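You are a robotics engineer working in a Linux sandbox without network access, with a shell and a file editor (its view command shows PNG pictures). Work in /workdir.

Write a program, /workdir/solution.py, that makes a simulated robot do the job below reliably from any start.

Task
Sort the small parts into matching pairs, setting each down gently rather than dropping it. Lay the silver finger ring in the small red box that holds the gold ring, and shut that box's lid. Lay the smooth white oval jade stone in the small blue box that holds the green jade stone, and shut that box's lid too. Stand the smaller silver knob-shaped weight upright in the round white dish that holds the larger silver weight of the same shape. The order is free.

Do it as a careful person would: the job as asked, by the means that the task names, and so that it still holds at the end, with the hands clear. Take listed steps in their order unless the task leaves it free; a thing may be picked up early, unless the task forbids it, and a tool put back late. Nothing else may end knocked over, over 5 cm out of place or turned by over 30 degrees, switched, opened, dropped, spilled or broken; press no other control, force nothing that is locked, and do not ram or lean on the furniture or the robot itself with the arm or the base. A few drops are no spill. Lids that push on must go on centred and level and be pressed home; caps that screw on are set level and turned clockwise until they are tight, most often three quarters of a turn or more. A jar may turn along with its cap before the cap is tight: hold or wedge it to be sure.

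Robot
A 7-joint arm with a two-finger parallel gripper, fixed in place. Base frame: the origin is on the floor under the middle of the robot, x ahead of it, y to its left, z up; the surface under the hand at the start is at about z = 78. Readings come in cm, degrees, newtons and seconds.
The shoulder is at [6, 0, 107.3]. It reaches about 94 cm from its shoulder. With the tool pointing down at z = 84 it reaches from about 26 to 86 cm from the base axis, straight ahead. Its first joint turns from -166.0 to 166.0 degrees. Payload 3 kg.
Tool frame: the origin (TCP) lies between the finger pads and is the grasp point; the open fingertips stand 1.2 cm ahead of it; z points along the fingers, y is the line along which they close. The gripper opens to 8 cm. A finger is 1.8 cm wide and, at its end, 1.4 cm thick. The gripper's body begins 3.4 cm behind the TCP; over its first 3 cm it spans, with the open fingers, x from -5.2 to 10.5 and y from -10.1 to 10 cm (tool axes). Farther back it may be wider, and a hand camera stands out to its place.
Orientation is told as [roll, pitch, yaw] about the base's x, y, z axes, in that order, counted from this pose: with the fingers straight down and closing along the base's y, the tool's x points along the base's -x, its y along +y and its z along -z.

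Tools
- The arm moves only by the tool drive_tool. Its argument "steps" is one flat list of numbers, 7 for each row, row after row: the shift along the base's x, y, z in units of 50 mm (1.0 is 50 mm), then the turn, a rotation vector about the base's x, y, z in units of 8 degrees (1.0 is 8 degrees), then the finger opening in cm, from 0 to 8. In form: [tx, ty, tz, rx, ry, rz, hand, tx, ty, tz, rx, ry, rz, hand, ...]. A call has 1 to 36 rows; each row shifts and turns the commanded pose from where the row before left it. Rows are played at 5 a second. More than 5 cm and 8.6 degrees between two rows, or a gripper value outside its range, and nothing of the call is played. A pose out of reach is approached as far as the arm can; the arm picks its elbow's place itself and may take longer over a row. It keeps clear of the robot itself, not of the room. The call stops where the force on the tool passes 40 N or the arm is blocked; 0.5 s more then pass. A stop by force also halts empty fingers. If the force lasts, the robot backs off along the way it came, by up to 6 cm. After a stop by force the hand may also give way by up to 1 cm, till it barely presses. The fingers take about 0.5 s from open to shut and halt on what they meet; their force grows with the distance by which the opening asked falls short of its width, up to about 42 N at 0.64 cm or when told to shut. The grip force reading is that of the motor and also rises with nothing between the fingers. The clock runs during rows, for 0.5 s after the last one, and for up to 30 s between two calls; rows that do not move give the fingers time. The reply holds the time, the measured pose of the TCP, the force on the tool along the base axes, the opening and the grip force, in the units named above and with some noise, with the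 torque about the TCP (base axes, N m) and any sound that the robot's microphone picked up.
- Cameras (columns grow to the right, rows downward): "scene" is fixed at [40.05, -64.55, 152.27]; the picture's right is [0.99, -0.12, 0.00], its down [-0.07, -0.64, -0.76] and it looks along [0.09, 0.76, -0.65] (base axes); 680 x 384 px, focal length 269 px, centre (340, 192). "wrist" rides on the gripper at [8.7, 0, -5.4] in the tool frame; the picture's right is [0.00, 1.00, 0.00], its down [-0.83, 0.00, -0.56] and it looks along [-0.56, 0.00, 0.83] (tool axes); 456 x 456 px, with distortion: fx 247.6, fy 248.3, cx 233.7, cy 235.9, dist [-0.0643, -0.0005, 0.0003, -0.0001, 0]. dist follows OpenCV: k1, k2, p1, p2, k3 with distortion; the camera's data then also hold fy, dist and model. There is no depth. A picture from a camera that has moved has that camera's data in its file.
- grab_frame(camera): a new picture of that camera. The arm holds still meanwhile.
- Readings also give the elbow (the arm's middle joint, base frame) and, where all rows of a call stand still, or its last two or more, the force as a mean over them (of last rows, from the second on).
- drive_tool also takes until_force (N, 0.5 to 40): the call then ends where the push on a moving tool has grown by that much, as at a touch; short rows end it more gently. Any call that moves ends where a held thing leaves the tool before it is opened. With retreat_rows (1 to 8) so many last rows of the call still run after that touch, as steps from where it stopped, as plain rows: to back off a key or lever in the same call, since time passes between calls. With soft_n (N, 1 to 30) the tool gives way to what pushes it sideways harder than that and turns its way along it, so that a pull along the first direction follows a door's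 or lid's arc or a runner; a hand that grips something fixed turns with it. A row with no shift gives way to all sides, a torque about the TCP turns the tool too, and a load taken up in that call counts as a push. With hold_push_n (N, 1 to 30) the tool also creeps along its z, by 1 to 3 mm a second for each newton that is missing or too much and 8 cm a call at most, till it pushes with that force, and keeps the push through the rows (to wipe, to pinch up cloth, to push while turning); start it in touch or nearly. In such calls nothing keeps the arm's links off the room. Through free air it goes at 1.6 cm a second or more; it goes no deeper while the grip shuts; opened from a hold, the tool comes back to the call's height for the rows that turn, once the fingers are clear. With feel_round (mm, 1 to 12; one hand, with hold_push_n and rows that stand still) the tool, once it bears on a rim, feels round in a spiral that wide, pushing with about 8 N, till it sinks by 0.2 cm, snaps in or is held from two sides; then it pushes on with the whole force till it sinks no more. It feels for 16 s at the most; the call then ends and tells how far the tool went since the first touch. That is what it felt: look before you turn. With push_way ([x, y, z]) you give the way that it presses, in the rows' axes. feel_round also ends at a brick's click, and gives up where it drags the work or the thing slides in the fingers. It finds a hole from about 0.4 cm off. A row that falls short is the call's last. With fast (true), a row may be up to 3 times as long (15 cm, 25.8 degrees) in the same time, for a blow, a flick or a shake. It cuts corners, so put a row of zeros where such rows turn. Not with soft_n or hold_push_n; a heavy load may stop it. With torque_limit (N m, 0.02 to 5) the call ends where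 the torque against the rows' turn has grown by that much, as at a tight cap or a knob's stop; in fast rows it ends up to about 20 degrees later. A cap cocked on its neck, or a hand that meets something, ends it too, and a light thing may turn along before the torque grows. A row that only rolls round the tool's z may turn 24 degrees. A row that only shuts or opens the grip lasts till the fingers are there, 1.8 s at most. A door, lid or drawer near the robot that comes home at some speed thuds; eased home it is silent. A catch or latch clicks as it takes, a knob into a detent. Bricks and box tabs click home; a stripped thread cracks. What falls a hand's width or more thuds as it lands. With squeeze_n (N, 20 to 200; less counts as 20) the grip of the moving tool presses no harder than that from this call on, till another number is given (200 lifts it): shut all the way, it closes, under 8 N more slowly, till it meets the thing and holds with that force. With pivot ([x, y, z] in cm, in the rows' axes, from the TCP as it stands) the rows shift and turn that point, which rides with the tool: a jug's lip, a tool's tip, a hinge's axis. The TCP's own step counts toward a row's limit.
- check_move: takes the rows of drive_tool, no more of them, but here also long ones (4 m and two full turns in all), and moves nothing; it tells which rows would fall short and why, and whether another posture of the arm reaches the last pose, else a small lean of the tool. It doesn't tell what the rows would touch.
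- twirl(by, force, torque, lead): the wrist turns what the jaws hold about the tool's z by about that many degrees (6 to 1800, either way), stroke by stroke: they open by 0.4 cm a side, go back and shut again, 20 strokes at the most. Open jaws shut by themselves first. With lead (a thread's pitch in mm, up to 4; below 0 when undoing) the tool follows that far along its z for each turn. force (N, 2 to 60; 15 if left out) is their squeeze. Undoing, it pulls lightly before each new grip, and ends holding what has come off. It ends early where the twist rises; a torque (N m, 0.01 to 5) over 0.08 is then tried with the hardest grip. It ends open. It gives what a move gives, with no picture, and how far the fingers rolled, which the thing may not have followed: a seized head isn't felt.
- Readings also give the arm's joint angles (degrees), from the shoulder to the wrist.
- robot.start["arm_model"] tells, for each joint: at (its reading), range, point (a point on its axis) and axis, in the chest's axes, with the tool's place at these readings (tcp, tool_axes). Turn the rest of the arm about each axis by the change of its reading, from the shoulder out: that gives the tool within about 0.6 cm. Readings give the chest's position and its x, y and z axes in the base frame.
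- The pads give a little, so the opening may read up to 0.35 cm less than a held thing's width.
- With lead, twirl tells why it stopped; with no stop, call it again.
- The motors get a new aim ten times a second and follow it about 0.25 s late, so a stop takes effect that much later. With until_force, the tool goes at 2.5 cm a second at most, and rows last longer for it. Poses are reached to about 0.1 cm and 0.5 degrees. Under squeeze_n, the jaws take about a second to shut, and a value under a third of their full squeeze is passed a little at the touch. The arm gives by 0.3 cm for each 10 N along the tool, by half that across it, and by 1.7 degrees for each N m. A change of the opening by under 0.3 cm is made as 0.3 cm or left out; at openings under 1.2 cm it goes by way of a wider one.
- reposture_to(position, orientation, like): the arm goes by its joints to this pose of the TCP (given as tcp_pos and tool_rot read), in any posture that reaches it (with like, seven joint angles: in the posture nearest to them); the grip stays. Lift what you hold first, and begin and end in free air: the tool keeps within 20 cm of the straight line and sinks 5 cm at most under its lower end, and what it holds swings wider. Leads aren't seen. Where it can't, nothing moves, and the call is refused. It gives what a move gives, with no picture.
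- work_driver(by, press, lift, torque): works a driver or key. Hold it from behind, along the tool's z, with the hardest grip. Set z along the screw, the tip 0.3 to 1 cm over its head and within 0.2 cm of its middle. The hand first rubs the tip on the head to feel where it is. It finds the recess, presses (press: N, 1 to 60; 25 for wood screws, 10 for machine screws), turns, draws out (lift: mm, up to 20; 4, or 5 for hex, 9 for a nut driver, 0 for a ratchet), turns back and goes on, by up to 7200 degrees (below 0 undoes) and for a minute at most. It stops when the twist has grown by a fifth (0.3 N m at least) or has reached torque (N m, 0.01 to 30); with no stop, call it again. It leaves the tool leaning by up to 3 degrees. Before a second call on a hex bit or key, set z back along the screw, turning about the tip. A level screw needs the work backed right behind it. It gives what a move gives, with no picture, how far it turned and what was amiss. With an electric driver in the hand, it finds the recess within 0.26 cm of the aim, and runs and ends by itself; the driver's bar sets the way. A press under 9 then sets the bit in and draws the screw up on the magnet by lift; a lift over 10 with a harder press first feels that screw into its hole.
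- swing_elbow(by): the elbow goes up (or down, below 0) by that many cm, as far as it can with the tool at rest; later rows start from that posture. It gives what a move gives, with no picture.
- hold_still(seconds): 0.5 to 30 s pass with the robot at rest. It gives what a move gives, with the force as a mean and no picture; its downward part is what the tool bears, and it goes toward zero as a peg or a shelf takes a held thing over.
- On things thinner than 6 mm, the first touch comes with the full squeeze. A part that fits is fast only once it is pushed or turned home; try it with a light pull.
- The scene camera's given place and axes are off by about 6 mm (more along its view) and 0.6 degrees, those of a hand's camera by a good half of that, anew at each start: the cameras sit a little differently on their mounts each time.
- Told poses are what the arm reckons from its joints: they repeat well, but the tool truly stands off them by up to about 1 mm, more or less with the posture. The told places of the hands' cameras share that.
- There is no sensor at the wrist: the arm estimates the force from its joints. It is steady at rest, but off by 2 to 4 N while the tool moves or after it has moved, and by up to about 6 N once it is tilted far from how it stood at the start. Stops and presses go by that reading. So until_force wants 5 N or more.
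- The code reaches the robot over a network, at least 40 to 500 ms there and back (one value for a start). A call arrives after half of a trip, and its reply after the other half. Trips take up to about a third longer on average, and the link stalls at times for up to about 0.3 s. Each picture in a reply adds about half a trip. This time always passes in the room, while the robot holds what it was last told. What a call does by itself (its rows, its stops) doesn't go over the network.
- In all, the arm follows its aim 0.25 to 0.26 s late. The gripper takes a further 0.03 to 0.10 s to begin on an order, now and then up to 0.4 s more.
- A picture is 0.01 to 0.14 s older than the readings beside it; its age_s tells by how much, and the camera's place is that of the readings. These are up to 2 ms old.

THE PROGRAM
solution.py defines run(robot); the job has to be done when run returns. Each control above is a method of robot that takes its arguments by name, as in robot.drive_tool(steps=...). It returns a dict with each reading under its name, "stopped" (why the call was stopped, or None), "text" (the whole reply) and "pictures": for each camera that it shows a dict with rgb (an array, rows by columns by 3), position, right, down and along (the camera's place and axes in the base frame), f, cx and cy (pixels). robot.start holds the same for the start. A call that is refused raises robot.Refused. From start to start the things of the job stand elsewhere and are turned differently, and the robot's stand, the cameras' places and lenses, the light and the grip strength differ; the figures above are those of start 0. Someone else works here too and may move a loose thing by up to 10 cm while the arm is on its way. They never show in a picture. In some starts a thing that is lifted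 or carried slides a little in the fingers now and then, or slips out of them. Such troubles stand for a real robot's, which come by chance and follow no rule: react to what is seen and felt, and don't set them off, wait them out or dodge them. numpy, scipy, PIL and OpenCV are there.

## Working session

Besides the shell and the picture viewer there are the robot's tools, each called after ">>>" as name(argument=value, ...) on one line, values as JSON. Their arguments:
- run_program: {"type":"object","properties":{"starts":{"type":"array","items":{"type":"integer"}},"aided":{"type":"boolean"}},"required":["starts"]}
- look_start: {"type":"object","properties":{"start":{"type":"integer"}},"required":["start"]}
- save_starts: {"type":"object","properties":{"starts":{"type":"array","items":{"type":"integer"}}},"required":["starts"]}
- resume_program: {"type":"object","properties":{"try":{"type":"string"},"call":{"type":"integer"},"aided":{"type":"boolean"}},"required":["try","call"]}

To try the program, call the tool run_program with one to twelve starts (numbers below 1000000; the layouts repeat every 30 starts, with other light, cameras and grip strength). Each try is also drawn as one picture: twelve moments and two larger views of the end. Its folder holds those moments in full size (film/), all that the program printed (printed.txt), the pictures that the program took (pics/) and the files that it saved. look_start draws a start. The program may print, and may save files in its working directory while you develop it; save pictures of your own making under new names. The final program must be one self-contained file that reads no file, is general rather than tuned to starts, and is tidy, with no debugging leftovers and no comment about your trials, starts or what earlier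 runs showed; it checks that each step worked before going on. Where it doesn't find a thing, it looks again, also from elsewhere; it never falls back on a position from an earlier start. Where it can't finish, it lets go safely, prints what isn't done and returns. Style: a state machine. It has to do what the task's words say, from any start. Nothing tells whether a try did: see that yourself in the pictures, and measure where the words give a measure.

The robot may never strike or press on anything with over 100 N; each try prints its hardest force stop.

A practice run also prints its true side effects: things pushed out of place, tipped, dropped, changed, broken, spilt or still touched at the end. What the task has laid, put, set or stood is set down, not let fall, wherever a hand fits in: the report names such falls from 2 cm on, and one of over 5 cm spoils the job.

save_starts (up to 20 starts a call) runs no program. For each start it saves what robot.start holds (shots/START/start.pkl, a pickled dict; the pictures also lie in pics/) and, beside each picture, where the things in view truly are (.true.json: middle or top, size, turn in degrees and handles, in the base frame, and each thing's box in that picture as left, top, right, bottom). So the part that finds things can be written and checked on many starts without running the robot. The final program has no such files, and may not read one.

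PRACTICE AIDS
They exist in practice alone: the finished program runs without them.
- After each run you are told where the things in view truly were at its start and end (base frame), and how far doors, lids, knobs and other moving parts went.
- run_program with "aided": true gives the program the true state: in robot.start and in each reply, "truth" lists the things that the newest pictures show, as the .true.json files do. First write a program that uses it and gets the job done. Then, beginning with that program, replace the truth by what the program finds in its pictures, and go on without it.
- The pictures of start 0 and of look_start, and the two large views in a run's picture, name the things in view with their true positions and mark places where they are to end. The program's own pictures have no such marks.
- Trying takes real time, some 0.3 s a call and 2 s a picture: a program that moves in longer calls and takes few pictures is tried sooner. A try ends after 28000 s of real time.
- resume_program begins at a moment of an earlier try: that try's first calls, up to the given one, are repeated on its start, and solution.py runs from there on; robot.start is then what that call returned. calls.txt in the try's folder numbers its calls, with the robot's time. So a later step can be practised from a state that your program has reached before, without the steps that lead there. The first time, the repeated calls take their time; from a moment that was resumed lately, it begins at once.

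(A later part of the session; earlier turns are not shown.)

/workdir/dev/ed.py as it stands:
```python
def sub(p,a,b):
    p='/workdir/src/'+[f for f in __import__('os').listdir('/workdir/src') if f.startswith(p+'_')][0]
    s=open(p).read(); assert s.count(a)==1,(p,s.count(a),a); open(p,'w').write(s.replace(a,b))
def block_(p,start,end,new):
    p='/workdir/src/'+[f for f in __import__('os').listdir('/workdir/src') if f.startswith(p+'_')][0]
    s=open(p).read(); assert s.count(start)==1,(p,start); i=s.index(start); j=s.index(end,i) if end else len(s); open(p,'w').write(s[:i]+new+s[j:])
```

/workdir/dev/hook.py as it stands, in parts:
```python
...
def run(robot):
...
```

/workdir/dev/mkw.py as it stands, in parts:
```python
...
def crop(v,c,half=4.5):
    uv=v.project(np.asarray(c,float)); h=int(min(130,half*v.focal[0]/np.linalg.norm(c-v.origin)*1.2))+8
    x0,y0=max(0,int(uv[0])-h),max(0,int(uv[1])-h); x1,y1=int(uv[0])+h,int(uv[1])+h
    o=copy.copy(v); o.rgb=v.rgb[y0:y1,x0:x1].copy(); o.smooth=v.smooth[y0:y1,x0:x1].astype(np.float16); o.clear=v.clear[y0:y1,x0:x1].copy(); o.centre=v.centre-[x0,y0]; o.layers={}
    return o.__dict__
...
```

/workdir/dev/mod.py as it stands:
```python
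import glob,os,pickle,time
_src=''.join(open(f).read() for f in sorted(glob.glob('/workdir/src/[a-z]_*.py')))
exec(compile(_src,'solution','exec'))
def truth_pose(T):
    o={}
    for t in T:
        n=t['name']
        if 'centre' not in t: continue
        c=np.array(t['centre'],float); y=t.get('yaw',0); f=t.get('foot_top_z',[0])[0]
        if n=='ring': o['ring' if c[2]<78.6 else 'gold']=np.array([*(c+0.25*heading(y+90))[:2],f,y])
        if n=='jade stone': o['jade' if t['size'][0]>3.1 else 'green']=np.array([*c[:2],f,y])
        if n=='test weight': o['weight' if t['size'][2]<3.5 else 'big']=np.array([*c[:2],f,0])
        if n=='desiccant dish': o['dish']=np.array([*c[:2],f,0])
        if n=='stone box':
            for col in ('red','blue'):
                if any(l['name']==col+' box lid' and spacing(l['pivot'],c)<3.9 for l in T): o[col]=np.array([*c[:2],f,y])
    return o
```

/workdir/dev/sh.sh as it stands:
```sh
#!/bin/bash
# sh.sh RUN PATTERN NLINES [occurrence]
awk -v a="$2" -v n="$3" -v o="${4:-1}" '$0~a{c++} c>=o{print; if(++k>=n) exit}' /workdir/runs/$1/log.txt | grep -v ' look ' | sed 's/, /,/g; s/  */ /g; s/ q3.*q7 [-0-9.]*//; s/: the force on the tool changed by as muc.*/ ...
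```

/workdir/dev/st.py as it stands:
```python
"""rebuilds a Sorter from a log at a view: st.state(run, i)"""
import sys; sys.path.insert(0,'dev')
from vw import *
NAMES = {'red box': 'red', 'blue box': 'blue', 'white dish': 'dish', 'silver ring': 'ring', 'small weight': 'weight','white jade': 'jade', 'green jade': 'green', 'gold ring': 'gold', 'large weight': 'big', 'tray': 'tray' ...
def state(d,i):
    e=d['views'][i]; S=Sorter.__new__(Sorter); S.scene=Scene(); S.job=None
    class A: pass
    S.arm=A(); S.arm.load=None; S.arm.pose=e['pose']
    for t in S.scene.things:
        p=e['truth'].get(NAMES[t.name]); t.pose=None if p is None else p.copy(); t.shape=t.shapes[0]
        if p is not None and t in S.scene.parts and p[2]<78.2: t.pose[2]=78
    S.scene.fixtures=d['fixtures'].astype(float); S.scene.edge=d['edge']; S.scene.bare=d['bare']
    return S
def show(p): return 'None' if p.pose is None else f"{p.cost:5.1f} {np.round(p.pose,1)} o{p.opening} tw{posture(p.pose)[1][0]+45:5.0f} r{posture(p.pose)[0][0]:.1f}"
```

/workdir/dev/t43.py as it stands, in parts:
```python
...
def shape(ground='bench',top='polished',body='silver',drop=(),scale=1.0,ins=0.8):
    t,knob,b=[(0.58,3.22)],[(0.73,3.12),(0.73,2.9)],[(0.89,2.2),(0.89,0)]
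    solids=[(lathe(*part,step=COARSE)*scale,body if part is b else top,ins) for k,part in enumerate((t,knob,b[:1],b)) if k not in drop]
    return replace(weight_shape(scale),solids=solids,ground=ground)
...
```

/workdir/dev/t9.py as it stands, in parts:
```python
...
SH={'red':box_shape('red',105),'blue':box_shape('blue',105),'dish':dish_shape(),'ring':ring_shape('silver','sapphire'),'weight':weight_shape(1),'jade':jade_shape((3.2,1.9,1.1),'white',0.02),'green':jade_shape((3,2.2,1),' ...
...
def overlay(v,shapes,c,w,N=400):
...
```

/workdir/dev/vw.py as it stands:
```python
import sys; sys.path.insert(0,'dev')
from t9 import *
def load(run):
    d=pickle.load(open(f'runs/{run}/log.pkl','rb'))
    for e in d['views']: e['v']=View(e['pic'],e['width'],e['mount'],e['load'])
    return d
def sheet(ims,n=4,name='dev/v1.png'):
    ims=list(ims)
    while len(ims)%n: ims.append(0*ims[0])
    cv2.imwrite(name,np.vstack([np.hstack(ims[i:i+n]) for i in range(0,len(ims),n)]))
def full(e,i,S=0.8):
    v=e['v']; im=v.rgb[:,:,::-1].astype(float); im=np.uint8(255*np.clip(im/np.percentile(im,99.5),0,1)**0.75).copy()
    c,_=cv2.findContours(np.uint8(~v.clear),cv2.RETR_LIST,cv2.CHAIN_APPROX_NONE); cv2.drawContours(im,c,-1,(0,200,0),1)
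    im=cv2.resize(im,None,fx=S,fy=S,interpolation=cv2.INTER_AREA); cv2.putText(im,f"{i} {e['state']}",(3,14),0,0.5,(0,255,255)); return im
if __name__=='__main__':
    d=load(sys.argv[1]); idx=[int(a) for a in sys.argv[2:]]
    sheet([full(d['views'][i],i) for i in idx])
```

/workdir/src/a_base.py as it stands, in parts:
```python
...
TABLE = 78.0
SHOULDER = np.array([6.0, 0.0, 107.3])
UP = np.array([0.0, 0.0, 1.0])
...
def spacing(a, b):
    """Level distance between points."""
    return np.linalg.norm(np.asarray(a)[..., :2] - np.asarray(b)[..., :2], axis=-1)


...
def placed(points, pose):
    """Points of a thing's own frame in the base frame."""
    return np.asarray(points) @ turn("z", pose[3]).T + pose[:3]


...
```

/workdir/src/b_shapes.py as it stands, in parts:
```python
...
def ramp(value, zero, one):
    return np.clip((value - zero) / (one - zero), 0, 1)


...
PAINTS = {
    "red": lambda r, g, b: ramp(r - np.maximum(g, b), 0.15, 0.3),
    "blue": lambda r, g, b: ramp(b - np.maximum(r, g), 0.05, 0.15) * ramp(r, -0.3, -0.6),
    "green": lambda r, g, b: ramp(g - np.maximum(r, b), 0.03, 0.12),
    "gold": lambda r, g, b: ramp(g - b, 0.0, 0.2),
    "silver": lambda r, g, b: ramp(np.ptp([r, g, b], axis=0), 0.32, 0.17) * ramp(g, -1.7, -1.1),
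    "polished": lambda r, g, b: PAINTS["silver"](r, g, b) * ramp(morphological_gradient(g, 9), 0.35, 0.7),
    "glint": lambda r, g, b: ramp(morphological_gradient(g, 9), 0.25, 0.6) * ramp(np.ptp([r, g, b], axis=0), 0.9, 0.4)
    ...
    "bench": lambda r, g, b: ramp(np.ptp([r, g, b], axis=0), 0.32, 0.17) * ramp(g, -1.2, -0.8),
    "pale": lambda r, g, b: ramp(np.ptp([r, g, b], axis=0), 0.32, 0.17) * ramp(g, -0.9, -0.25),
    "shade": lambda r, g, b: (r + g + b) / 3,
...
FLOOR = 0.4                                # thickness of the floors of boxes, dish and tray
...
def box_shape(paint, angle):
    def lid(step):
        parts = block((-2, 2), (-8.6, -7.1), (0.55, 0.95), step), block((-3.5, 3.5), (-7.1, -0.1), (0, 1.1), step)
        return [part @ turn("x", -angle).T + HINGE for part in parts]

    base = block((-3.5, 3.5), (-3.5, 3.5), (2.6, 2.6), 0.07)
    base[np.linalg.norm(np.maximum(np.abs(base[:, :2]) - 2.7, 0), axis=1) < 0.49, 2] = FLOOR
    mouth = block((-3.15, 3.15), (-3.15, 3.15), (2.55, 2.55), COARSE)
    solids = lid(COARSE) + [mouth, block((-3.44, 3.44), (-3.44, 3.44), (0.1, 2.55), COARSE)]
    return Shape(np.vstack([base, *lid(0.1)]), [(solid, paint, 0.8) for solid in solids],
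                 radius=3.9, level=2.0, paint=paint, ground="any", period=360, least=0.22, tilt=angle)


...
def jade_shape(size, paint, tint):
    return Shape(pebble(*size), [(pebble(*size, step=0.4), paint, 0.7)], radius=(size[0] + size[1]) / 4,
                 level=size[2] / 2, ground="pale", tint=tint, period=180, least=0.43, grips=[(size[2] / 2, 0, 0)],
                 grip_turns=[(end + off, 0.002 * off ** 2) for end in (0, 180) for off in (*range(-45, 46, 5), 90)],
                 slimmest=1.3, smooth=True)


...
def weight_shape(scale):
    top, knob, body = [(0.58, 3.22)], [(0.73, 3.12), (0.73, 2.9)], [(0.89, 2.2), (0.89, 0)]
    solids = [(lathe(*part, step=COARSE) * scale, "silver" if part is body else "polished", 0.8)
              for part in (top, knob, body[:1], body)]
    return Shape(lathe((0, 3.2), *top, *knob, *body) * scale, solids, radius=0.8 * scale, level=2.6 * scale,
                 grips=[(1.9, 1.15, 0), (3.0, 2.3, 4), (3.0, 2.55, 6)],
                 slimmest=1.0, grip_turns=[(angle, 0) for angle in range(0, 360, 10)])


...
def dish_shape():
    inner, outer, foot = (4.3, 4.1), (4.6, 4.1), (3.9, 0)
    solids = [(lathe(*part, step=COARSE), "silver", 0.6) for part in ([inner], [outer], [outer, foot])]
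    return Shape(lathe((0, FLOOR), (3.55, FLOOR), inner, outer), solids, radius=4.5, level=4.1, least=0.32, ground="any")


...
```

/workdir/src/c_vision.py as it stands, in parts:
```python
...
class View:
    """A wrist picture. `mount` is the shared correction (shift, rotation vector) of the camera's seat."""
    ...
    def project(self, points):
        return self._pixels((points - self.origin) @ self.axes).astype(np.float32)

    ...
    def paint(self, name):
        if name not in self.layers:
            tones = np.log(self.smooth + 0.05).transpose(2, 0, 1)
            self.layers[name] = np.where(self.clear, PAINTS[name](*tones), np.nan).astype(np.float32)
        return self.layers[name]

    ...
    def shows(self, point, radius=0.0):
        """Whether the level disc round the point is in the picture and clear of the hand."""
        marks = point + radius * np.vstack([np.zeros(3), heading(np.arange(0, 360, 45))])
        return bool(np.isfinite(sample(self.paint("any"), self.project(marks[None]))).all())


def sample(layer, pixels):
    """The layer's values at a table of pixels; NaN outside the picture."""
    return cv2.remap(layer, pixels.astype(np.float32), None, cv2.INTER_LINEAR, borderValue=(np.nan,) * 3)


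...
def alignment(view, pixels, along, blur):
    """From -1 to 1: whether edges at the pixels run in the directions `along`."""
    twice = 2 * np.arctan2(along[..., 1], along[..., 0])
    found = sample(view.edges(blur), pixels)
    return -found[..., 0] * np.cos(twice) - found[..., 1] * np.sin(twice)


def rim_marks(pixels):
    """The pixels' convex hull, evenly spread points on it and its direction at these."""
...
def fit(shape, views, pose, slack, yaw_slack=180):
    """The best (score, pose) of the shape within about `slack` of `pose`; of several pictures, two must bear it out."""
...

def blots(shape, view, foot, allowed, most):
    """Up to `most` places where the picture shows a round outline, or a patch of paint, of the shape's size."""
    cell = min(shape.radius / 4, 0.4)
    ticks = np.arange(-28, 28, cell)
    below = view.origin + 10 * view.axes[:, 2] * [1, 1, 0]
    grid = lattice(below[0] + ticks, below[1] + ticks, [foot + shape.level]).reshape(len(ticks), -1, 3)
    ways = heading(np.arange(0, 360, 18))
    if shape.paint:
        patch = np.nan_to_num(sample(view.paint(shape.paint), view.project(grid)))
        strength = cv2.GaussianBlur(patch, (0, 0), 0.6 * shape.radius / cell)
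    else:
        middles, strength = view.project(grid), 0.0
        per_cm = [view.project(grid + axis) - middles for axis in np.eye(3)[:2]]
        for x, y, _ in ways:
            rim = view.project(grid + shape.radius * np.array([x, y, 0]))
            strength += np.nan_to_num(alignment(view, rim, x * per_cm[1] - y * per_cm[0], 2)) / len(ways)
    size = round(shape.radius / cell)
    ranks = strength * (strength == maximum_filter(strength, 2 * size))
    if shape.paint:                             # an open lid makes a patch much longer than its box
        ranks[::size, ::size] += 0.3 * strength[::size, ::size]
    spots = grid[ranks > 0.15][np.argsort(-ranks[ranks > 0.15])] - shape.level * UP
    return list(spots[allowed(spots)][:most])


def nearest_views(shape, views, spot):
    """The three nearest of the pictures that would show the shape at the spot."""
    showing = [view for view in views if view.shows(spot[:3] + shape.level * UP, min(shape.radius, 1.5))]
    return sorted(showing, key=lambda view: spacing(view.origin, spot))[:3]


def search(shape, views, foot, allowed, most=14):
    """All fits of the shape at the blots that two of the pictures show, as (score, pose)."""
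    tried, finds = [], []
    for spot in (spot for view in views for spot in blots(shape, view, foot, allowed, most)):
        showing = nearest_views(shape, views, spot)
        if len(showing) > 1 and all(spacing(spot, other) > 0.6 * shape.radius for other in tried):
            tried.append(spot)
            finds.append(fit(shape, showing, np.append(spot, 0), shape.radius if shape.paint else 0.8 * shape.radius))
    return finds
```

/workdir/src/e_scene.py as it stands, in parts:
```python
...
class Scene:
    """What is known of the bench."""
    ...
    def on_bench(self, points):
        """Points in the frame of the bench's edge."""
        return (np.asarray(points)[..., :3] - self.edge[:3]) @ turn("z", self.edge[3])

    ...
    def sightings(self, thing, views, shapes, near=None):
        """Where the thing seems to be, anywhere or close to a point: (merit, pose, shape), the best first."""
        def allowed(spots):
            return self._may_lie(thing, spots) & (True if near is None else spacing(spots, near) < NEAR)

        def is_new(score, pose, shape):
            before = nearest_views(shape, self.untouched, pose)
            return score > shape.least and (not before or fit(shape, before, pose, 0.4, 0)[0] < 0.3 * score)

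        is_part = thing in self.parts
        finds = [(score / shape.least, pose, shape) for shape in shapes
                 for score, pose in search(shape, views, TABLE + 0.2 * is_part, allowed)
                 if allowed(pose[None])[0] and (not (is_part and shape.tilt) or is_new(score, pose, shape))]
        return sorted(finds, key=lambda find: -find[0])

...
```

```bash
cd /workdir && cat > /tmp/e.py <<'E'
exec(open('dev/ed.py').read())
sub('b','''ramp(morphological_gradient(g, 9), 0.35, 0.7),''','''ramp(morphological_gradient(g, 5), 0.15, 0.4),''')
sub('b','''    "pale": lambda''','''    "plain": lambda r, g, b: PAINTS["bench"](r, g, b) * ramp(morphological_gradient(g, 3), 0.15, 0.06),
    "pale": lambda''')
sub('b','''radius=0.8 * scale, level=2.6 * scale,
                 grips=[(1.9''','''radius=0.8 * scale, level=2.6 * scale,
                 ground="plain", least=0.135, grips=[(1.9''')
sub('c','def blots(shape, view, foot, allowed, most):','def blots(shape, view, allowed, most):')
sub('c','[foot + shape.level]','[TABLE + shape.level]')
sub('c','''def search(shape, views, foot, allowed, most=14):''','''def search(shape, views, ground, allowed, most=14):''')
sub('c','blots(shape, view, foot, allowed, most)):','blots(shape, view, allowed, most)):')
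sub('c','''            finds.append(fit(shape, showing, np.append(spot, 0), shape.radius if shape.paint else 0.8 * shape.radius))''',
'''            slack = shape.radius if shape.paint else 0.8 * shape.radius
            finds.append(fit(shape, showing, np.array([*spot[:2], ground(spot), 0]), slack))''')
sub('e','''        is_part = thing in self.parts
        finds = [(score / shape.least, pose, shape) for shape in shapes
                 for score, pose in search(shape, views, TABLE + 0.2 * is_part, allowed)
                 if allowed(pose[None])[0] and (not (is_part and shape.tilt) or is_new(score, pose, shape))]''',
'''        def ground(spot):
            return TABLE + FLOOR / 2 if shapes[0].smooth else self.ground(spot)     # a stone may be on or off its tray

        finds = [(score / shape.least, pose, shape) for shape in shapes
                 for score, pose in search(shape, views, ground, allowed)
                 if allowed(pose[None])[0] and (not (thing in self.parts and shape.tilt) or is_new(score, pose, shape))]''')
E
python /tmp/e.py; cat > dev/t47.py <<'E'
"""survey-level ranking of the parts and look-around groups"""
import sys; sys.path.insert(0,'dev')
from st import *
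from multiprocessing import Pool
import warnings; warnings.simplefilter('ignore')
def one(run):
    d=pickle.load(open(f'runs/{run}/log.pkl','rb')); E=d['views']
    idx=[i for i,e in enumerate(E) if e['state']=='survey' and i>2 and e['pose'][2]>97]
    views=[View(E[i]['pic'],8,E[i]['mount']) for i in idx]
    n=max(i for i,e in enumerate(E) if e['state']=='survey' and i<45); S=state(d,n); sc=S.scene; out=run[9:]+':'
    T=E[idx[-1]]['truth']
    for p in sc.parts: p.pose=None
    for p in sc.parts:
        k=NAMES[p.name]; f=sc.sightings(p,views,p.shapes[:1]); L=p.shapes[0].least
        t=[m*L for m,q,_ in f if k in T and spacing(q,T[k])<1]; o=[m*L for m,q,_ in f if k not in T or spacing(q,T[k])>2.5]
        out+=f" {k} {max(t,default=0):.2f}/{max(o,default=0):.2f}"+('!' if max(t,default=0)<max(o,default=0) else ' ')
    return out
if __name__=='__main__':
    runs=sorted(r for r in os.listdir('runs') if r[:3]>='028')
    with Pool(2) as P:
        for l in P.imap(one,runs): print(l,flush=True)
E
time python dev/t47.py
```

```text
101: jade 0.31/0.20  ring 0.36/0.08  weight 0.33/0.04 
51: jade 0.49/0.26  ring 0.33/0.10  weight 0.38/0.06 
90: jade 0.37/0.22  ring 0.41/0.08  weight 0.23/0.04 
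94: jade 0.38/0.26  ring 0.40/0.10  weight 0.20/0.06 
96: jade 0.56/0.32  ring 0.32/0.11  weight 0.17/0.11 
98: jade 0.51/0.21  ring 0.30/0.10  weight 0.24/0.04 
102: jade 0.52/0.39  ring 0.32/0.09  weight 0.36/0.09 
103: jade 0.52/0.45  ring 0.23/0.09  weight 0.46/0.04 
108: jade 0.49/0.26  ring 0.33/0.09  weight 0.31/0.11 
109: jade 0.56/0.39  ring 0.32/0.10  weight 0.31/0.08 
112: jade 0.43/0.21  ring 0.30/0.09  weight 0.30/0.10 
114: jade 0.57/0.48  ring 0.08/0.12! weight 0.38/0.08 
117: jade 0.54/0.20  ring 0.35/0.08  weight 0.20/0.09 
118: jade 0.54/0.19  ring 0.28/0.10  weight 0.22/0.08 
122: jade 0.57/0.28  ring 0.23/0.09  weight 0.23/0.10 
123: jade 0.48/0.32  ring 0.30/0.09  weight 0.34/0.09 
127: jade 0.52/0.25  ring 0.39/0.09  weight 0.26/0.09 
135: jade 0.51/0.22  ring 0.35/0.12  weight 0.22/0.10 
219: jade 0.53/0.28  ring 0.34/0.10  weight 0.36/0.10 
220: jade 0.38/0.23  ring 0.40/0.11  weight 0.31/0.05 
226: jade 0.54/0.34  ring 0.36/0.10  weight 0.31/0.10 
228: jade 0.53/0.30  ring 0.38/0.13  weight 0.28/0.08 
233: jade 0.56/0.47  ring 0.31/0.09  weight 0.20/0.11 
235: jade 0.50/0.22  ring 0.34/0.10  weight 0.14/0.08 
236: jade 0.54/0.46  ring 0.33/0.09  weight 0.14/0.10 
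239: jade 0.51/0.29  ring 0.37/0.11  weight 0.27/0.11 
real	8m21.856s
user	16m9.048s
sys	0m12.483s
```

```bash
cd /workdir && cat > dev/t48.py <<'E'
import sys; sys.path.insert(0,'dev')
from st import *
from multiprocessing import Pool
import warnings; warnings.simplefilter('ignore')
def one(run):
    d=pickle.load(open(f'runs/{run}/log.pkl','rb')); E=d['views']
    idx=[i for i,e in enumerate(E) if e['state']=='survey' and i>2 and e['pose'][2]>97]
    views=[View(E[i]['pic'],8,E[i]['mount']) for i in idx]
    n=max(i for i,e in enumerate(E) if e['state']=='survey' and i<45); S=state(d,n); sc=S.scene
    for p in sc.parts: p.pose=None
    p=sc.parts[0]; f=sc.sightings(p,views,p.shapes[:1]); ims=[]; T=E[idx[-1]]['truth']
    for m,q,sh in [x for x in f if spacing(x[1],T['jade'])<1][:1]+[x for x in f if spacing(x[1],T['jade'])>2][:2]:
        for v in nearest_views(sh,views,q)[:2]:
            im=overlay(v,[],q[:3]+0.5*UP,3.5,N=190); cv2.putText(im,f"{run[9:]} {m*sh.least:.2f} {sc.on_bench(q)[:2].round()}",(2,185),0,0.4,(0,0,255)); ims.append(im)
    return ims
if __name__=='__main__':
    with Pool(2) as P: R=P.map(one,['029_start103','029_start114','031_start236','028_start101'])
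    sheet([i for r in R for i in r],6)
E
time python dev/t48.py
```

```text
real	0m28.329s
user	0m52.677s
sys	0m0.376s
```

View /workdir/dev/v1.png

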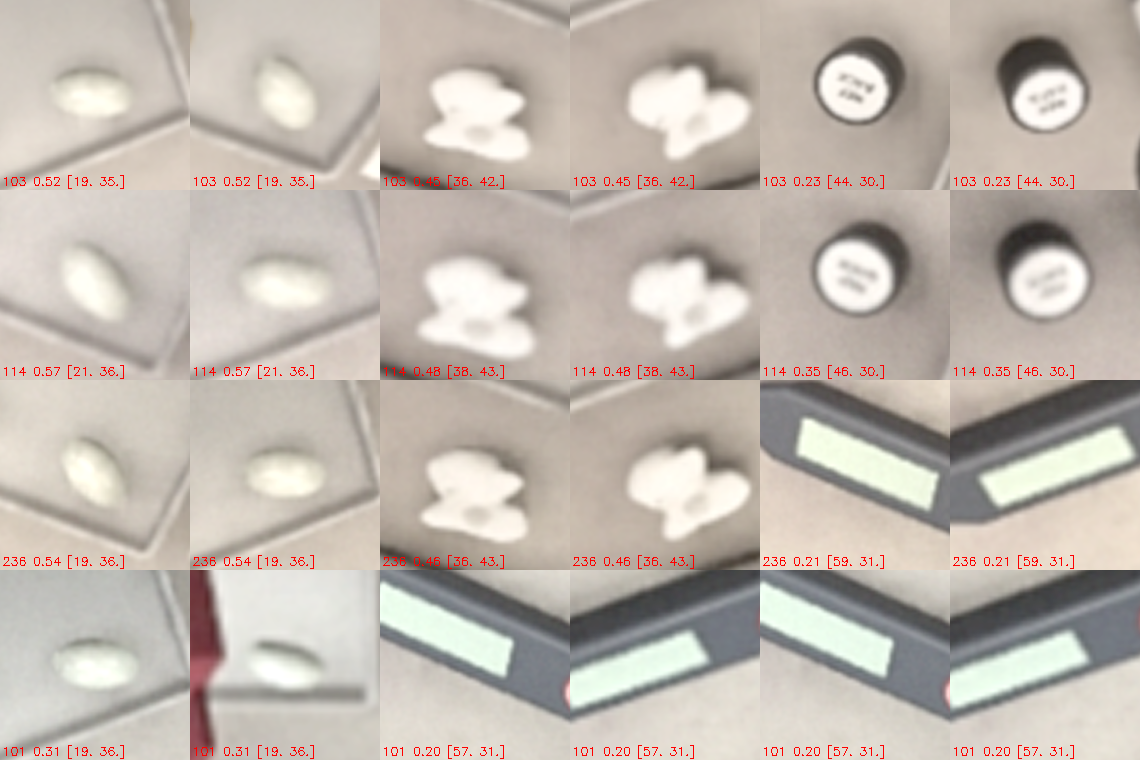

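```bash
cd /workdir && cat > dev/mkj.py <<'E'
import sys; sys.path.insert(0,'dev')
from mkw import *
def one(run):
    d=pickle.load(open(f'runs/{run}/log.pkl','rb')); out=[]; V=[]
    for i,e in enumerate(d['views']):
        if not e.get('raw'): continue
        v=View(e['pic'],e['width'],e['mount'],e['load']); T=e['truth']
        for t in e['raw']:
            if t['name']=='jade stone' and t['size'][0]>3.1 and t['foot_top_z'][0]<78.6 and not ('blue' in T and spacing(t['centre'],T['blue'])<4):
                p=np.array([*t['centre'][:2],t['foot_top_z'][0],t['yaw']])
                if v.shows(p[:3]+0.5*UP,1.2) and np.linalg.norm(p[:3]-v.origin)<35: out.append(dict(run=run,i=i,state=e['state'],kind='pos',pose=p,v=crop(v,p[:3]+0.5*UP,3.8)))
        if i>2 and e['load'] is None: V.append((i,v,T))
    views=[v for i,v,_ in V if d['views'][i]['state']=='survey'][:24]
    sc=Scene(); sc.edge=d['edge']; ok=lambda s:(sc.on_bench(s)[:,1]>-1)&(spacing(s,SHOULDER)<93)
    finds=sorted(search(SH['jade'],views,lambda s:78.2,ok),key=lambda f:-f[0]); ws=[o['pose'] for o in out]; n=0
    for s,p in finds:
        if all(spacing(p,w)>2.5 for w in ws) and n<4:
            n+=1
            for i,v,_ in V:
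                if v.shows(p[:3]+0.5*UP,1.2) and spacing(p,v.origin)<22: out.append(dict(run=run,i=i,state='',kind='neg',pose=p,v=crop(v,p[:3]+0.5*UP,3.8)))
    return out
if __name__=='__main__':
    runs=sorted(r for r in os.listdir('runs') if r[:3]>='025' and os.path.exists(f'runs/{r}/log.pkl'))
    with Pool(2) as P: R=P.map(one,runs,1)
    R=[x for r in R for x in r]; pickle.dump(R,open('dev/jdata.pkl','wb'))
    import collections; print(collections.Counter(x['kind'] for x in R))
E
time python dev/mkj.py; ls -la dev/jdata.pkl
```

```text
Counter({'neg': 1852, 'pos': 416})
-rw-r--r-- 1 agent agent 258657715 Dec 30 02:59 dev/jdata.pkl
real	5m59.458s
user	11m23.423s
sys	0m3.420s
```

```bash
cd /workdir && cat > dev/t49.py <<'E'
import sys; sys.path.insert(0,'dev')
from vw import *
import mod, collections
import warnings; warnings.simplefilter('ignore')
from multiprocessing import Pool
R=pickle.load(open('dev/jdata.pkl','rb')); PA=mod.PAINTS
def mk(x):
    v=View.__new__(View); v.__dict__.update(x['v']); v.smooth=v.smooth.astype(np.float32); v.layers={}; return v
def dist(x): return np.linalg.norm(x['pose'][:3]+0.5*UP-x['v']['origin'])
def mg(g,n): return cv2.morphologyEx(g,cv2.MORPH_GRADIENT,np.ones((n,n)))
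J=SH['jade']
def F(sh,x): return fit(sh,[mk(x)],x['pose'],0.4,15)[0]
P=[x for x in R if x['kind']=='pos' and 16<dist(x)<28]; P=[x for x in P if F(J,x)>0.15]
C=[x for x in R if x['kind']=='pos' and dist(x)<=16]
N=[x for x in R if x['kind']=='neg' and dist(x)<28]; N=sorted(N,key=lambda x:-F(J,x))[:150]
def build(p):
    PA['G']=lambda r,g,b: PA['pale'](r,g,b)*(ramp(mg(g,3),p['g0'],p['g0']*0.4) if p['g0'] else 1)
    PA['W']=lambda r,g,b: ramp(np.abs(g-r-p['c'])+np.abs(g-b)/3,0.12,0.07)*ramp(g,-0.6,-0.2)
    return replace(J,ground='G',tint=p['tint'],solids=[(J.solids[0][0],'W',0.7)])
def ev(p):
    sh=build(p); a,c,b=(np.array([F(sh,x) for x in S]) for S in (P,C,N))
    return f'{p}\n   pos {np.percentile(a,[0,2,5,10,25,50]).round(2)} close {np.percentile(c,[0,5,50]).round(2)} neg {np.sort(b)[[-30,-10,-3,-1]].round(2)}'
if __name__=='__main__':
    print(len(P),len(C)); p=dict(g0=0,c=0.03,tint=0.02)
    with Pool(2) as Q:
        for l in Q.imap(ev,[p,{**p,'g0':0.25},{**p,'g0':0.15},{**p,'g0':0.1},{**p,'g0':0.15,'tint':0.035},{**p,'g0':0.15,'c':0.05},{**p,'g0':0.15,'tint':0.01}]): print(l,flush=True)
E
time python dev/t49.py
```

```text
217 54
{'g0': 0, 'c': 0.03, 'tint': 0.02}
   pos [0.25 0.43 0.47 0.53 0.62 0.7 ] close [0.34 0.39 0.67] neg [0.4  0.46 0.51 0.62]
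{'g0': 0.25, 'c': 0.03, 'tint': 0.02}
   pos [0.18 0.34 0.41 0.46 0.58 0.68] close [0.3  0.32 0.63] neg [0.26 0.31 0.42 0.46]
{'g0': 0.15, 'c': 0.03, 'tint': 0.02}
   pos [0.11 0.23 0.29 0.35 0.49 0.61] close [0.24 0.27 0.51] neg [0.22 0.26 0.33 0.35]
{'g0': 0.1, 'c': 0.03, 'tint': 0.02}
   pos [0.08 0.14 0.19 0.23 0.36 0.47] close [0.14 0.2  0.37] neg [0.18 0.23 0.24 0.26]
{'g0': 0.15, 'c': 0.03, 'tint': 0.035}
   pos [0.07 0.15 0.19 0.25 0.35 0.42] close [0.17 0.19 0.34] neg [0.15 0.18 0.23 0.25]
{'g0': 0.15, 'c': 0.05, 'tint': 0.02}
   pos [0.11 0.23 0.29 0.36 0.49 0.61] close [0.24 0.27 0.51] neg [0.22 0.26 0.33 0.35]
{'g0': 0.15, 'c': 0.03, 'tint': 0.01}
   pos [0.16 0.3  0.38 0.45 0.62 0.79] close [0.29 0.33 0.64] neg [0.29 0.33 0.39 0.5 ]
real	0m47.002s
user	1m5.085s
sys	0m0.349s
```

```bash
cd /workdir && cat > dev/t50.py <<'E'
from t49 import *
def feats(x):
    v=mk(x); s,pose=fit(J,[v],x['pose'],0.4,15); f={'s':s}
    L=np.log(v.smooth+0.05).astype(np.float32); L[~v.clear]=np.nan
    hull,pts,along=rim_marks(v.project(placed(J.solids[0][0],pose))); c=pts.mean(0)
    ring=lambda k: sample(L,(c+k*(pts-c))[None])[0]
    i5,i8,o2,o4,o7=ring(0.5),ring(0.8),ring(1.2),ring(1.4),ring(1.7)
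    f['g-r']=np.nanmean(i5[:,1]-i5[:,0]); f['g-b']=np.nanmean(i5[:,1]-i5[:,2]); f['g']=np.nanmean(i5[:,1])
    t=lambda a:a[:,1]-0.7*a[:,0]-0.3*a[:,2]
    f['tint']=np.nanmean(t(i5)); f['tint8']=np.nanmean(t(i8)); f['dt']=np.nanmean(t(i8)-t(o2)); f['dt5']=np.nanmean(t(i5)-t(o4)); f['to']=np.nanmean(t(o4))
    f['dg']=np.nanmean(i5[:,1]-o4[:,1]); f['sdo']=np.nanstd(o4[:,1]); f['sdo7']=np.nanstd(o7[:,1]); f['sdi']=np.nanstd(i8[:,1]); f['sdto']=np.nanstd(t(o4))
    f['mxo']=np.nanpercentile(o4[:,1],90)-np.nanmedian(o4[:,1]); f['mxo-i']=np.nanpercentile(o4[:,1],90)-np.nanmean(i5[:,1])
    f['edge']=np.nanmean(alignment(v,pts[None],along,0)); f['rough']=np.nanmean(np.abs(o4[:,1]-np.roll(o4[:,1],1)))
    return f
a,b=[feats(x) for x in P],[feats(x) for x in N[:60]]
for k in a[0]:
    u,w=(np.array([f[k] for f in F_]) for F_ in (a,b)); print(f'{k:6s} auc {(u[:,None]>w).mean():.2f} pos',np.percentile(u,[2,10,50,90,98]).round(3),'neg',np.percentile(w,[2,10,50,90,98]).round(3))
ims=[]
for x in N[:32]+sorted(P,key=lambda x:F(J,x))[:16]:
    s,q=fit(J,[mk(x)],x['pose'],0.4,15); im=overlay(mk(x),[(J,q)] if x['kind']=='neg' else [],x['pose'][:3]+0.5*UP,3,N=150); cv2.putText(im,f"{s:.2f} {x['run'][9:]}/{x['i']} d{dist(x):.0f}",(2,145),0,0.4,(0,0,255)); ims.append(im)
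sheet(ims,8)
E
python dev/t50.py
```

```text
s      auc 0.97 pos [0.425 0.531 0.702 0.799 0.95 ] neg [0.362 0.369 0.404 0.489 0.566]
g-r    auc 0.30 pos [0.023 0.027 0.043 0.057 0.094] neg [0.018 0.029 0.055 0.064 0.094]
g-b    auc 0.94 pos [-0.055 -0.017  0.019  0.029  0.034] neg [-0.062 -0.051 -0.036 -0.018 -0.009]
g      auc 0.24 pos [0.035 0.108 0.255 0.368 0.477] neg [0.223 0.276 0.319 0.387 0.417]
tint   auc 0.79 pos [0.017 0.025 0.034 0.043 0.049] neg [0.008 0.013 0.027 0.032 0.048]
tint8  auc 0.86 pos [0.024 0.027 0.034 0.042 0.046] neg [0.006 0.011 0.025 0.031 0.044]
dt     auc 0.68 pos [0.015 0.021 0.026 0.032 0.043] neg [0.014 0.017 0.023 0.032 0.035]
dt5    auc 0.43 pos [0.009 0.018 0.027 0.039 0.046] neg [0.018 0.02  0.029 0.04  0.046]
to     auc 0.86 pos [-0.007 -0.003  0.006  0.013  0.017] neg [-0.019 -0.013 -0.002  0.002  0.004]
dg     auc 0.13 pos [0.16  0.208 0.32  0.531 0.655] neg [0.397 0.444 0.516 0.576 0.595]
sdo    auc 0.01 pos [0.061 0.071 0.1   0.162 0.235] neg [0.183 0.258 0.332 0.382 0.397]
sdo7   auc 0.05 pos [0.053 0.093 0.141 0.202 0.236] neg [0.168 0.175 0.339 0.541 0.55 ]
sdi    auc 0.33 pos [0.021 0.035 0.086 0.183 0.225] neg [0.024 0.05  0.125 0.179 0.215]
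sdto   auc 0.02 pos [0.003 0.003 0.004 0.007 0.01 ] neg [0.008 0.008 0.011 0.016 0.022]
mxo    auc 0.47 pos [0.043 0.083 0.134 0.199 0.307] neg [0.056 0.061 0.115 0.5   0.6  ]
mxo-i  auc 0.48 pos [-0.459 -0.355 -0.196 -0.074 -0.035] neg [-0.345 -0.313 -0.206  0.017  0.07 ]
edge   auc 0.91 pos [0.44  0.483 0.568 0.8   0.845] neg [0.353 0.37  0.453 0.529 0.558]
rough  auc 0.00 pos [0.016 0.019 0.025 0.045 0.068] neg [0.073 0.094 0.118 0.131 0.133]
```

View /workdir/dev/v1.png

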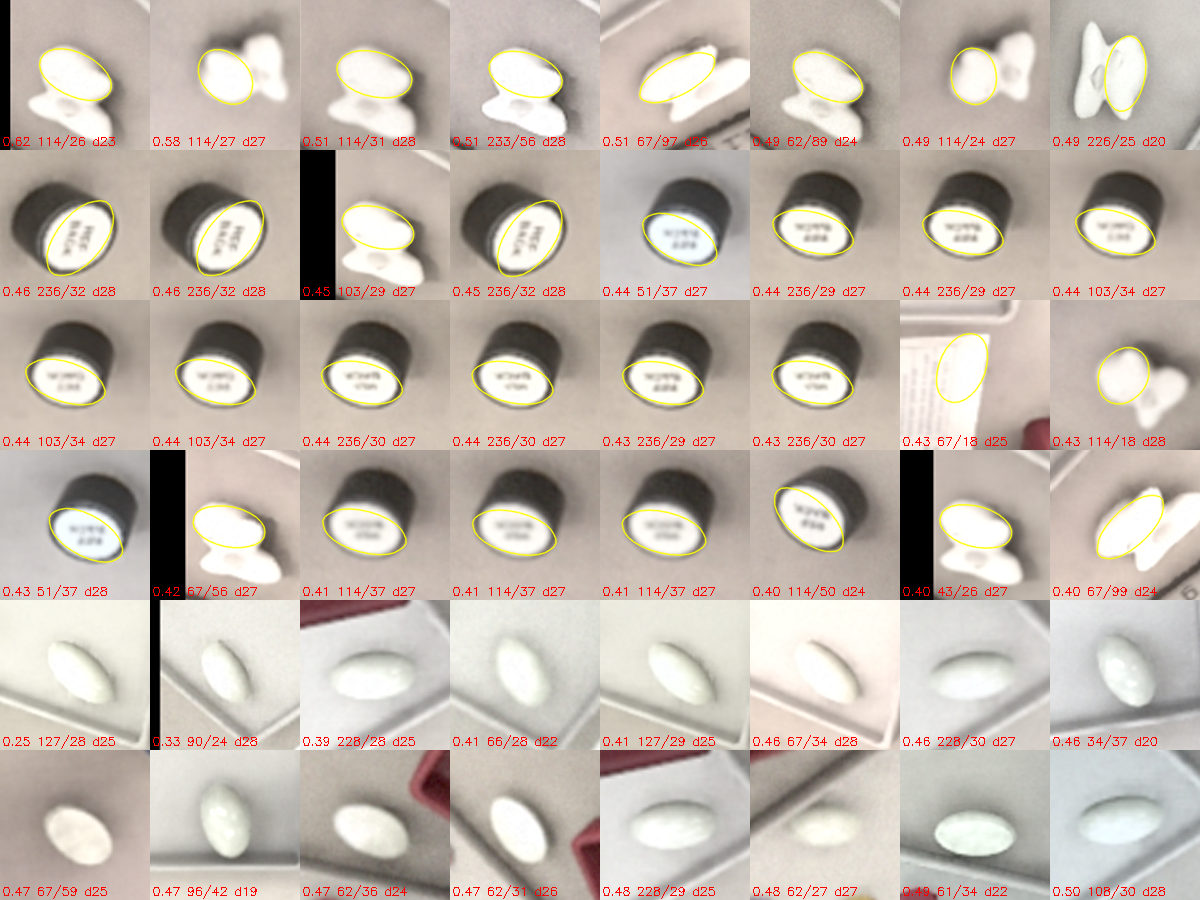

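```bash
cd /workdir && cat > dev/t51.py <<'E'
from t49 import *
N=[x for x in R if x['kind']=='neg' and dist(x)<28]; N=sorted(N,key=lambda x:-F(J,x))[:260]
def ev(p):
    PA['tint']=lambda r,g,b: g-p['w']*r-(1-p['w'])*b
    sh=replace(J,tint=p['tint']); out=[]
    for S in (P,C,N):
        o=[]
        for x in S:
            v=mk(x); s,pose=fit(sh,[v],x['pose'],0.4,15)
            pts=rim_marks(v.project(placed(J.solids[0][0],pose)))[1]; c=pts.mean(0); l=sample(v.paint('shade'),(c+1.35*(pts-c))[None])[0]
            rough=np.nanmean(np.minimum(np.abs(l-np.roll(l,1)),p['clip']))
            o.append(s*(1-p['k']*ramp(rough,p['a'],p['b'])))
        out.append(np.array(o))
    a,c,b=out
    return f'{p}\n   pos {np.percentile(a,[0,2,5,10,25,50]).round(2)} close {np.percentile(c,[0,5,50]).round(2)} neg {np.sort(b)[[-30,-10,-3,-1]].round(2)}'
if __name__=='__main__':
    p=dict(w=0.7,tint=0.02,clip=9,k=0,a=0.05,b=0.1)
    with Pool(2) as Q:
        for l in Q.imap(ev,[{**p,'w':0.55},{**p,'w':0.4},{**p,'w':0.25},{**p,'k':0.5},{**p,'k':0.5,'clip':0.2,'a':0.045,'b':0.08},{**p,'k':0.5,'w':0.55}]): print(l,flush=True)
E
time python dev/t51.py
```

```text
{'w': 0.55, 'tint': 0.02, 'clip': 9, 'k': 0, 'a': 0.05, 'b': 0.1}
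   pos [0.1  0.27 0.41 0.48 0.59 0.7 ] close [0.35 0.4  0.69] neg [0.29 0.36 0.39 0.46]
{'w': 0.4, 'tint': 0.02, 'clip': 9, 'k': 0, 'a': 0.05, 'b': 0.1}
   pos [0.1  0.2  0.28 0.37 0.55 0.7 ] close [0.32 0.39 0.71] neg [0.17 0.29 0.31 0.31]
{'w': 0.25, 'tint': 0.02, 'clip': 9, 'k': 0, 'a': 0.05, 'b': 0.1}
   pos [0.03 0.17 0.2  0.25 0.48 0.7 ] close [0.2  0.39 0.71] neg [0.08 0.27 0.31 0.31]
{'w': 0.7, 'tint': 0.02, 'clip': 9, 'k': 0.5, 'a': 0.05, 'b': 0.1}
   pos [0.24 0.38 0.46 0.52 0.62 0.7 ] close [0.2  0.32 0.67] neg [0.22 0.26 0.35 0.42]
{'w': 0.7, 'tint': 0.02, 'clip': 0.2, 'k': 0.5, 'a': 0.045, 'b': 0.08}
   pos [0.25 0.34 0.43 0.52 0.62 0.7 ] close [0.23 0.3  0.66] neg [0.28 0.32 0.42 0.45]
{'w': 0.55, 'tint': 0.02, 'clip': 9, 'k': 0.5, 'a': 0.05, 'b': 0.1}
   pos [0.07 0.24 0.38 0.48 0.59 0.7 ] close [0.21 0.33 0.69] neg [0.16 0.22 0.29 0.35]
real	0m55.739s
user	1m17.141s
sys	0m0.357s
```

```bash
cd /workdir && cat > /tmp/e.py <<'E'
exec(open('dev/ed.py').read())
sub('c','''def search(shape, views, ground''','''def solitude(shape, views, pose):
    """1 where the ground round the shape is even, down to 0.5 where the shape seems part of something larger."""
    steps = []
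    for view in views:
        rim = rim_marks(view.project(placed(shape.surface, pose)))[1]
        steps.append(np.diff(sample(view.paint("shade"), (1.35 * rim - 0.35 * rim.mean(0))[None])))
    return 1 - 0.5 * ramp(np.ma.masked_invalid(np.abs(steps)).mean(), 0.05, 0.1)


def search(shape, views, ground''')
sub('c','''            finds.append(fit(shape, showing, np.array([*spot[:2], ground(spot), 0]), slack))''',
'''            score, pose = fit(shape, showing, np.array([*spot[:2], ground(spot), 0]), slack)
            finds.append((score * (solitude(shape, showing, pose) if shape.smooth else 1), pose))''')
sub('b','least=0.43','least=0.35')
sub('b','period=360, least=0.22','period=360, least=0.26')
sub('b','least=0.32, ground="any"','least=0.36, ground="any"')
E
python /tmp/e.py; sed -i 's/np.ma.masked_invalid(np.abs(steps)).mean()/np.nansum(np.abs(steps)) \/ (1 + np.isfinite(steps).sum())/' src/c_vision.py; sed -i "s/for p in sc.parts:$/for p in sc.parts[:1]:/" dev/t47.py; time python dev/t47.py | tr '\n' ' '
```

```text
101: jade 0.31/0.19  51: jade 0.49/0.24  90: jade 0.37/0.21  94: jade 0.38/0.24  96: jade 0.56/0.27  98: jade 0.51/0.21  102: jade 0.52/0.29  103: jade 0.52/0.36  108: jade 0.49/0.21  109: jade 0.56/0.29  112: jade 0.43/0.20  114: jade 0.57/0.36  117: jade 0.54/0.20  118: jade 0.54/0.19  122: jade 0.57/0.21  123: jade 0.48/0.22  127: jade 0.52/0.20  135: jade 0.51/0.22  219: jade 0.53/0.21  220: jade 0.38/0.20  226: jade 0.54/0.26  228: jade 0.53/0.24  233: jade 0.56/0.37  235: jade 0.50/0.19  236: jade 0.54/0.36  239: jade 0.51/0.22  
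real	3m15.586s
user	6m18.183s
sys	0m1.636s
```

```bash
cd /workdir && grep -n "SETBACK" runs/031_start233/log.txt | head; W=170 dev/sh.sh 031_start233 "#1 " 30 | head -30; echo; W=170 dev/sh.sh 031_start219 "== pick" 24
```

```text
84:!! SETBACK survey the arm fell short of its goal
 #1 t1 call 2 [17.49,30.95,111.55] [0.2,0.0,-0.1] F [-0.5,-0.1,0.0] w 7.99 0.0 
 #2 t3 call 0 [27.26,25.22,111.98] [0.1,-5.1,50.0] F [-2.6,-2.1,-0.5] w 7.99 0.1 
 #3 t5 call 0 [34.57,16.49,111.96] [0.0,-4.9,30.2] F [0.7,0.5,-0.7] w 7.99 0.0 
 #5 t6 call 0 [19.94,29.92,112.05] [0.0,-5.2,65.1] F [1.9,0.7,-0.8] w 7.99 0.1 
 #7 t8 call 0 [0.28,32.54,111.99] [-0.2,-4.8,100.0] F [0.0,-0.3,-0.6] w 7.99 0.0 
 #9 t11 call 3 [-6.7,30.43,111.99] [0.1,-5.2,112.5] F [-0.2,-2.2,0.0] w 7.99 0.0 
 #10 t12 call 5 [-8.93,35.93,98.97] [0.2,-9.9,89.9] F [-1.0,-1.6,1.7] w 7.99 0.0 
 #12 t14 call 0 [1.98,36.01,99.04] [0.0,-9.9,90.2] F [-0.6,0.6,1.1] w 7.99 0.0 
 #14 t16 call 0 [13.02,35.97,99.03] [0.2,-9.9,90.1] F [-1.5,0.1,-2.2] w 7.99 0.0 
 #16 t17 call 0 [24.02,36.03,99.03] [0.2,-9.9,90.2] F [-1.8,2.5,-0.4] w 7.99 0.1 
 #18 t19 call 0 [34.97,35.98,99.0] [0.0,-9.9,90.1] F [-0.7,1.7,-0.3] w 7.99 0.1 
 #20 t20 call 0 [45.95,35.99,99.02] [0.1,-10.0,89.9] F [-1.8,0.6,-2.1] w 7.99 0.1 
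 #22 t22 call 0 [56.98,35.96,99.03] [0.1,-9.7,90.0] F [-1.1,0.2,-1.0] w 7.99 0.1 
 #24 t23 call 0 [67.9,36.05,99.01] [0.1,-9.8,90.0] F [-0.6,-0.1,0.4] w 7.99 0.1 
 find blue box OK 0.51 tilt 105 [46.95,49.01,78.0,0.0] next 0.21 err [-0.05,0.01,0.0,0.0]
 find red box OK 0.55 tilt 105 [18.83,48.19,78.0,-76.88] next 0.05 err [-0.07,-0.01,0.0,0.12]
 find white dish OK 0.51 [64.92,48.92,78.0,0.0] next 0.3 err [-0.08,-0.08,0.0,0.0]
 #26 t36 call 6 [68.9,43.94,99.01] [-0.1,14.8,115.0] F [1.2,-1.9,0.3] w 7.99 0.0 

== pick silver ring cpu 70
 plan 12.0 [38.45,54.95,79.47,162.25,-15.0] 4.0
 #56 t145 call 5 [49.53,57.57,93.0] [-0.5,0.1,133.9] F [0.2,-1.2,1.1] w 8.01 0.0 
 #57 t147 call 5 [38.42,54.93,93.02] [-0.6,14.8,162.4] F [0.5,-0.3,-1.1] w 8.01 0.0 
 find silver ring OK 0.46 [38.46,54.97,78.0,57.19] err [0.07,0.03,0.0,0.19]
 plan 11.35 [38.47,54.96,79.47,163.19,-15.0] 4.0
 #59 t150 call 1 [38.49,55.02,93.03] [-0.3,15.1,162.8] F [0.4,-0.5,-1.1] w 8.01 0.1 
 #60 t152 call 2 [38.48,55.01,93.02] [-0.2,15.1,162.8] F [0.1,-0.6,-1.0] w 3.99 0.0 
 #61 t157 call 18 8 [38.44,54.97,84.46] [-0.3,15.1,163.3] F [0.2,-0.9,-0.6] w 3.99 0.1 
 still silver ring True 0.36 [-0.03,-0.07]
 #63 t159 call 4 [38.46,55.06,81.31] [-0.3,15.1,163.3] F [-0.3,-0.7,1.1] w 3.99 0.0 
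 #64 t162 call 18 6 [38.47,55.01,79.44] [-0.2,15.1,163.3] F [-0.4,-0.3,0.4] w 3.99 0.1 stopped in row 16
 #65 t163 call 1 [38.42,54.95,79.47] [-0.2,15.1,162.8] F [0.6,1.4,-1.0] w 3.99 0.0 
 #66 t166 call 2 [38.45,54.95,79.47] [-0.2,15.1,162.8] F [0.7,1.4,-0.8] w 0.0 27.3 
 #67 t167 call 2 [38.44,54.95,79.47] [-0.2,15.1,162.8] F [0.6,1.3,-0.8] w 3.99 0.1 
!! SETBACK pick the jaws did not close on the silver ring alone
== recover silver ring cpu 74
 #68 t168 call 3 [38.5,54.9,81.51] [-0.3,15.1,162.8] F [1.0,0.7,-1.6] w 3.99 0.1 
 #69 t170 call 6 [38.49,54.92,92.99] [-0.2,15.1,162.8] F [-0.7,-0.5,-0.2] w 3.99 0.0 
 #70 t172 call 1 [38.49,54.93,93.02] [-0.2,15.1,162.8] F [-0.7,-0.7,0.1] w 3.99 0.1 
 #71 t173 call 2 [38.49,54.93,93.02] [-0.2,15.1,162.8] F [-0.7,-0.7,0.0] w 8.01 0.0 
 #72 t174 call 3 [32.96,56.46,93.08] [-0.2,-0.3,165.1] F [0.3,0.1,-0.1] w 8.01 0.1 
```

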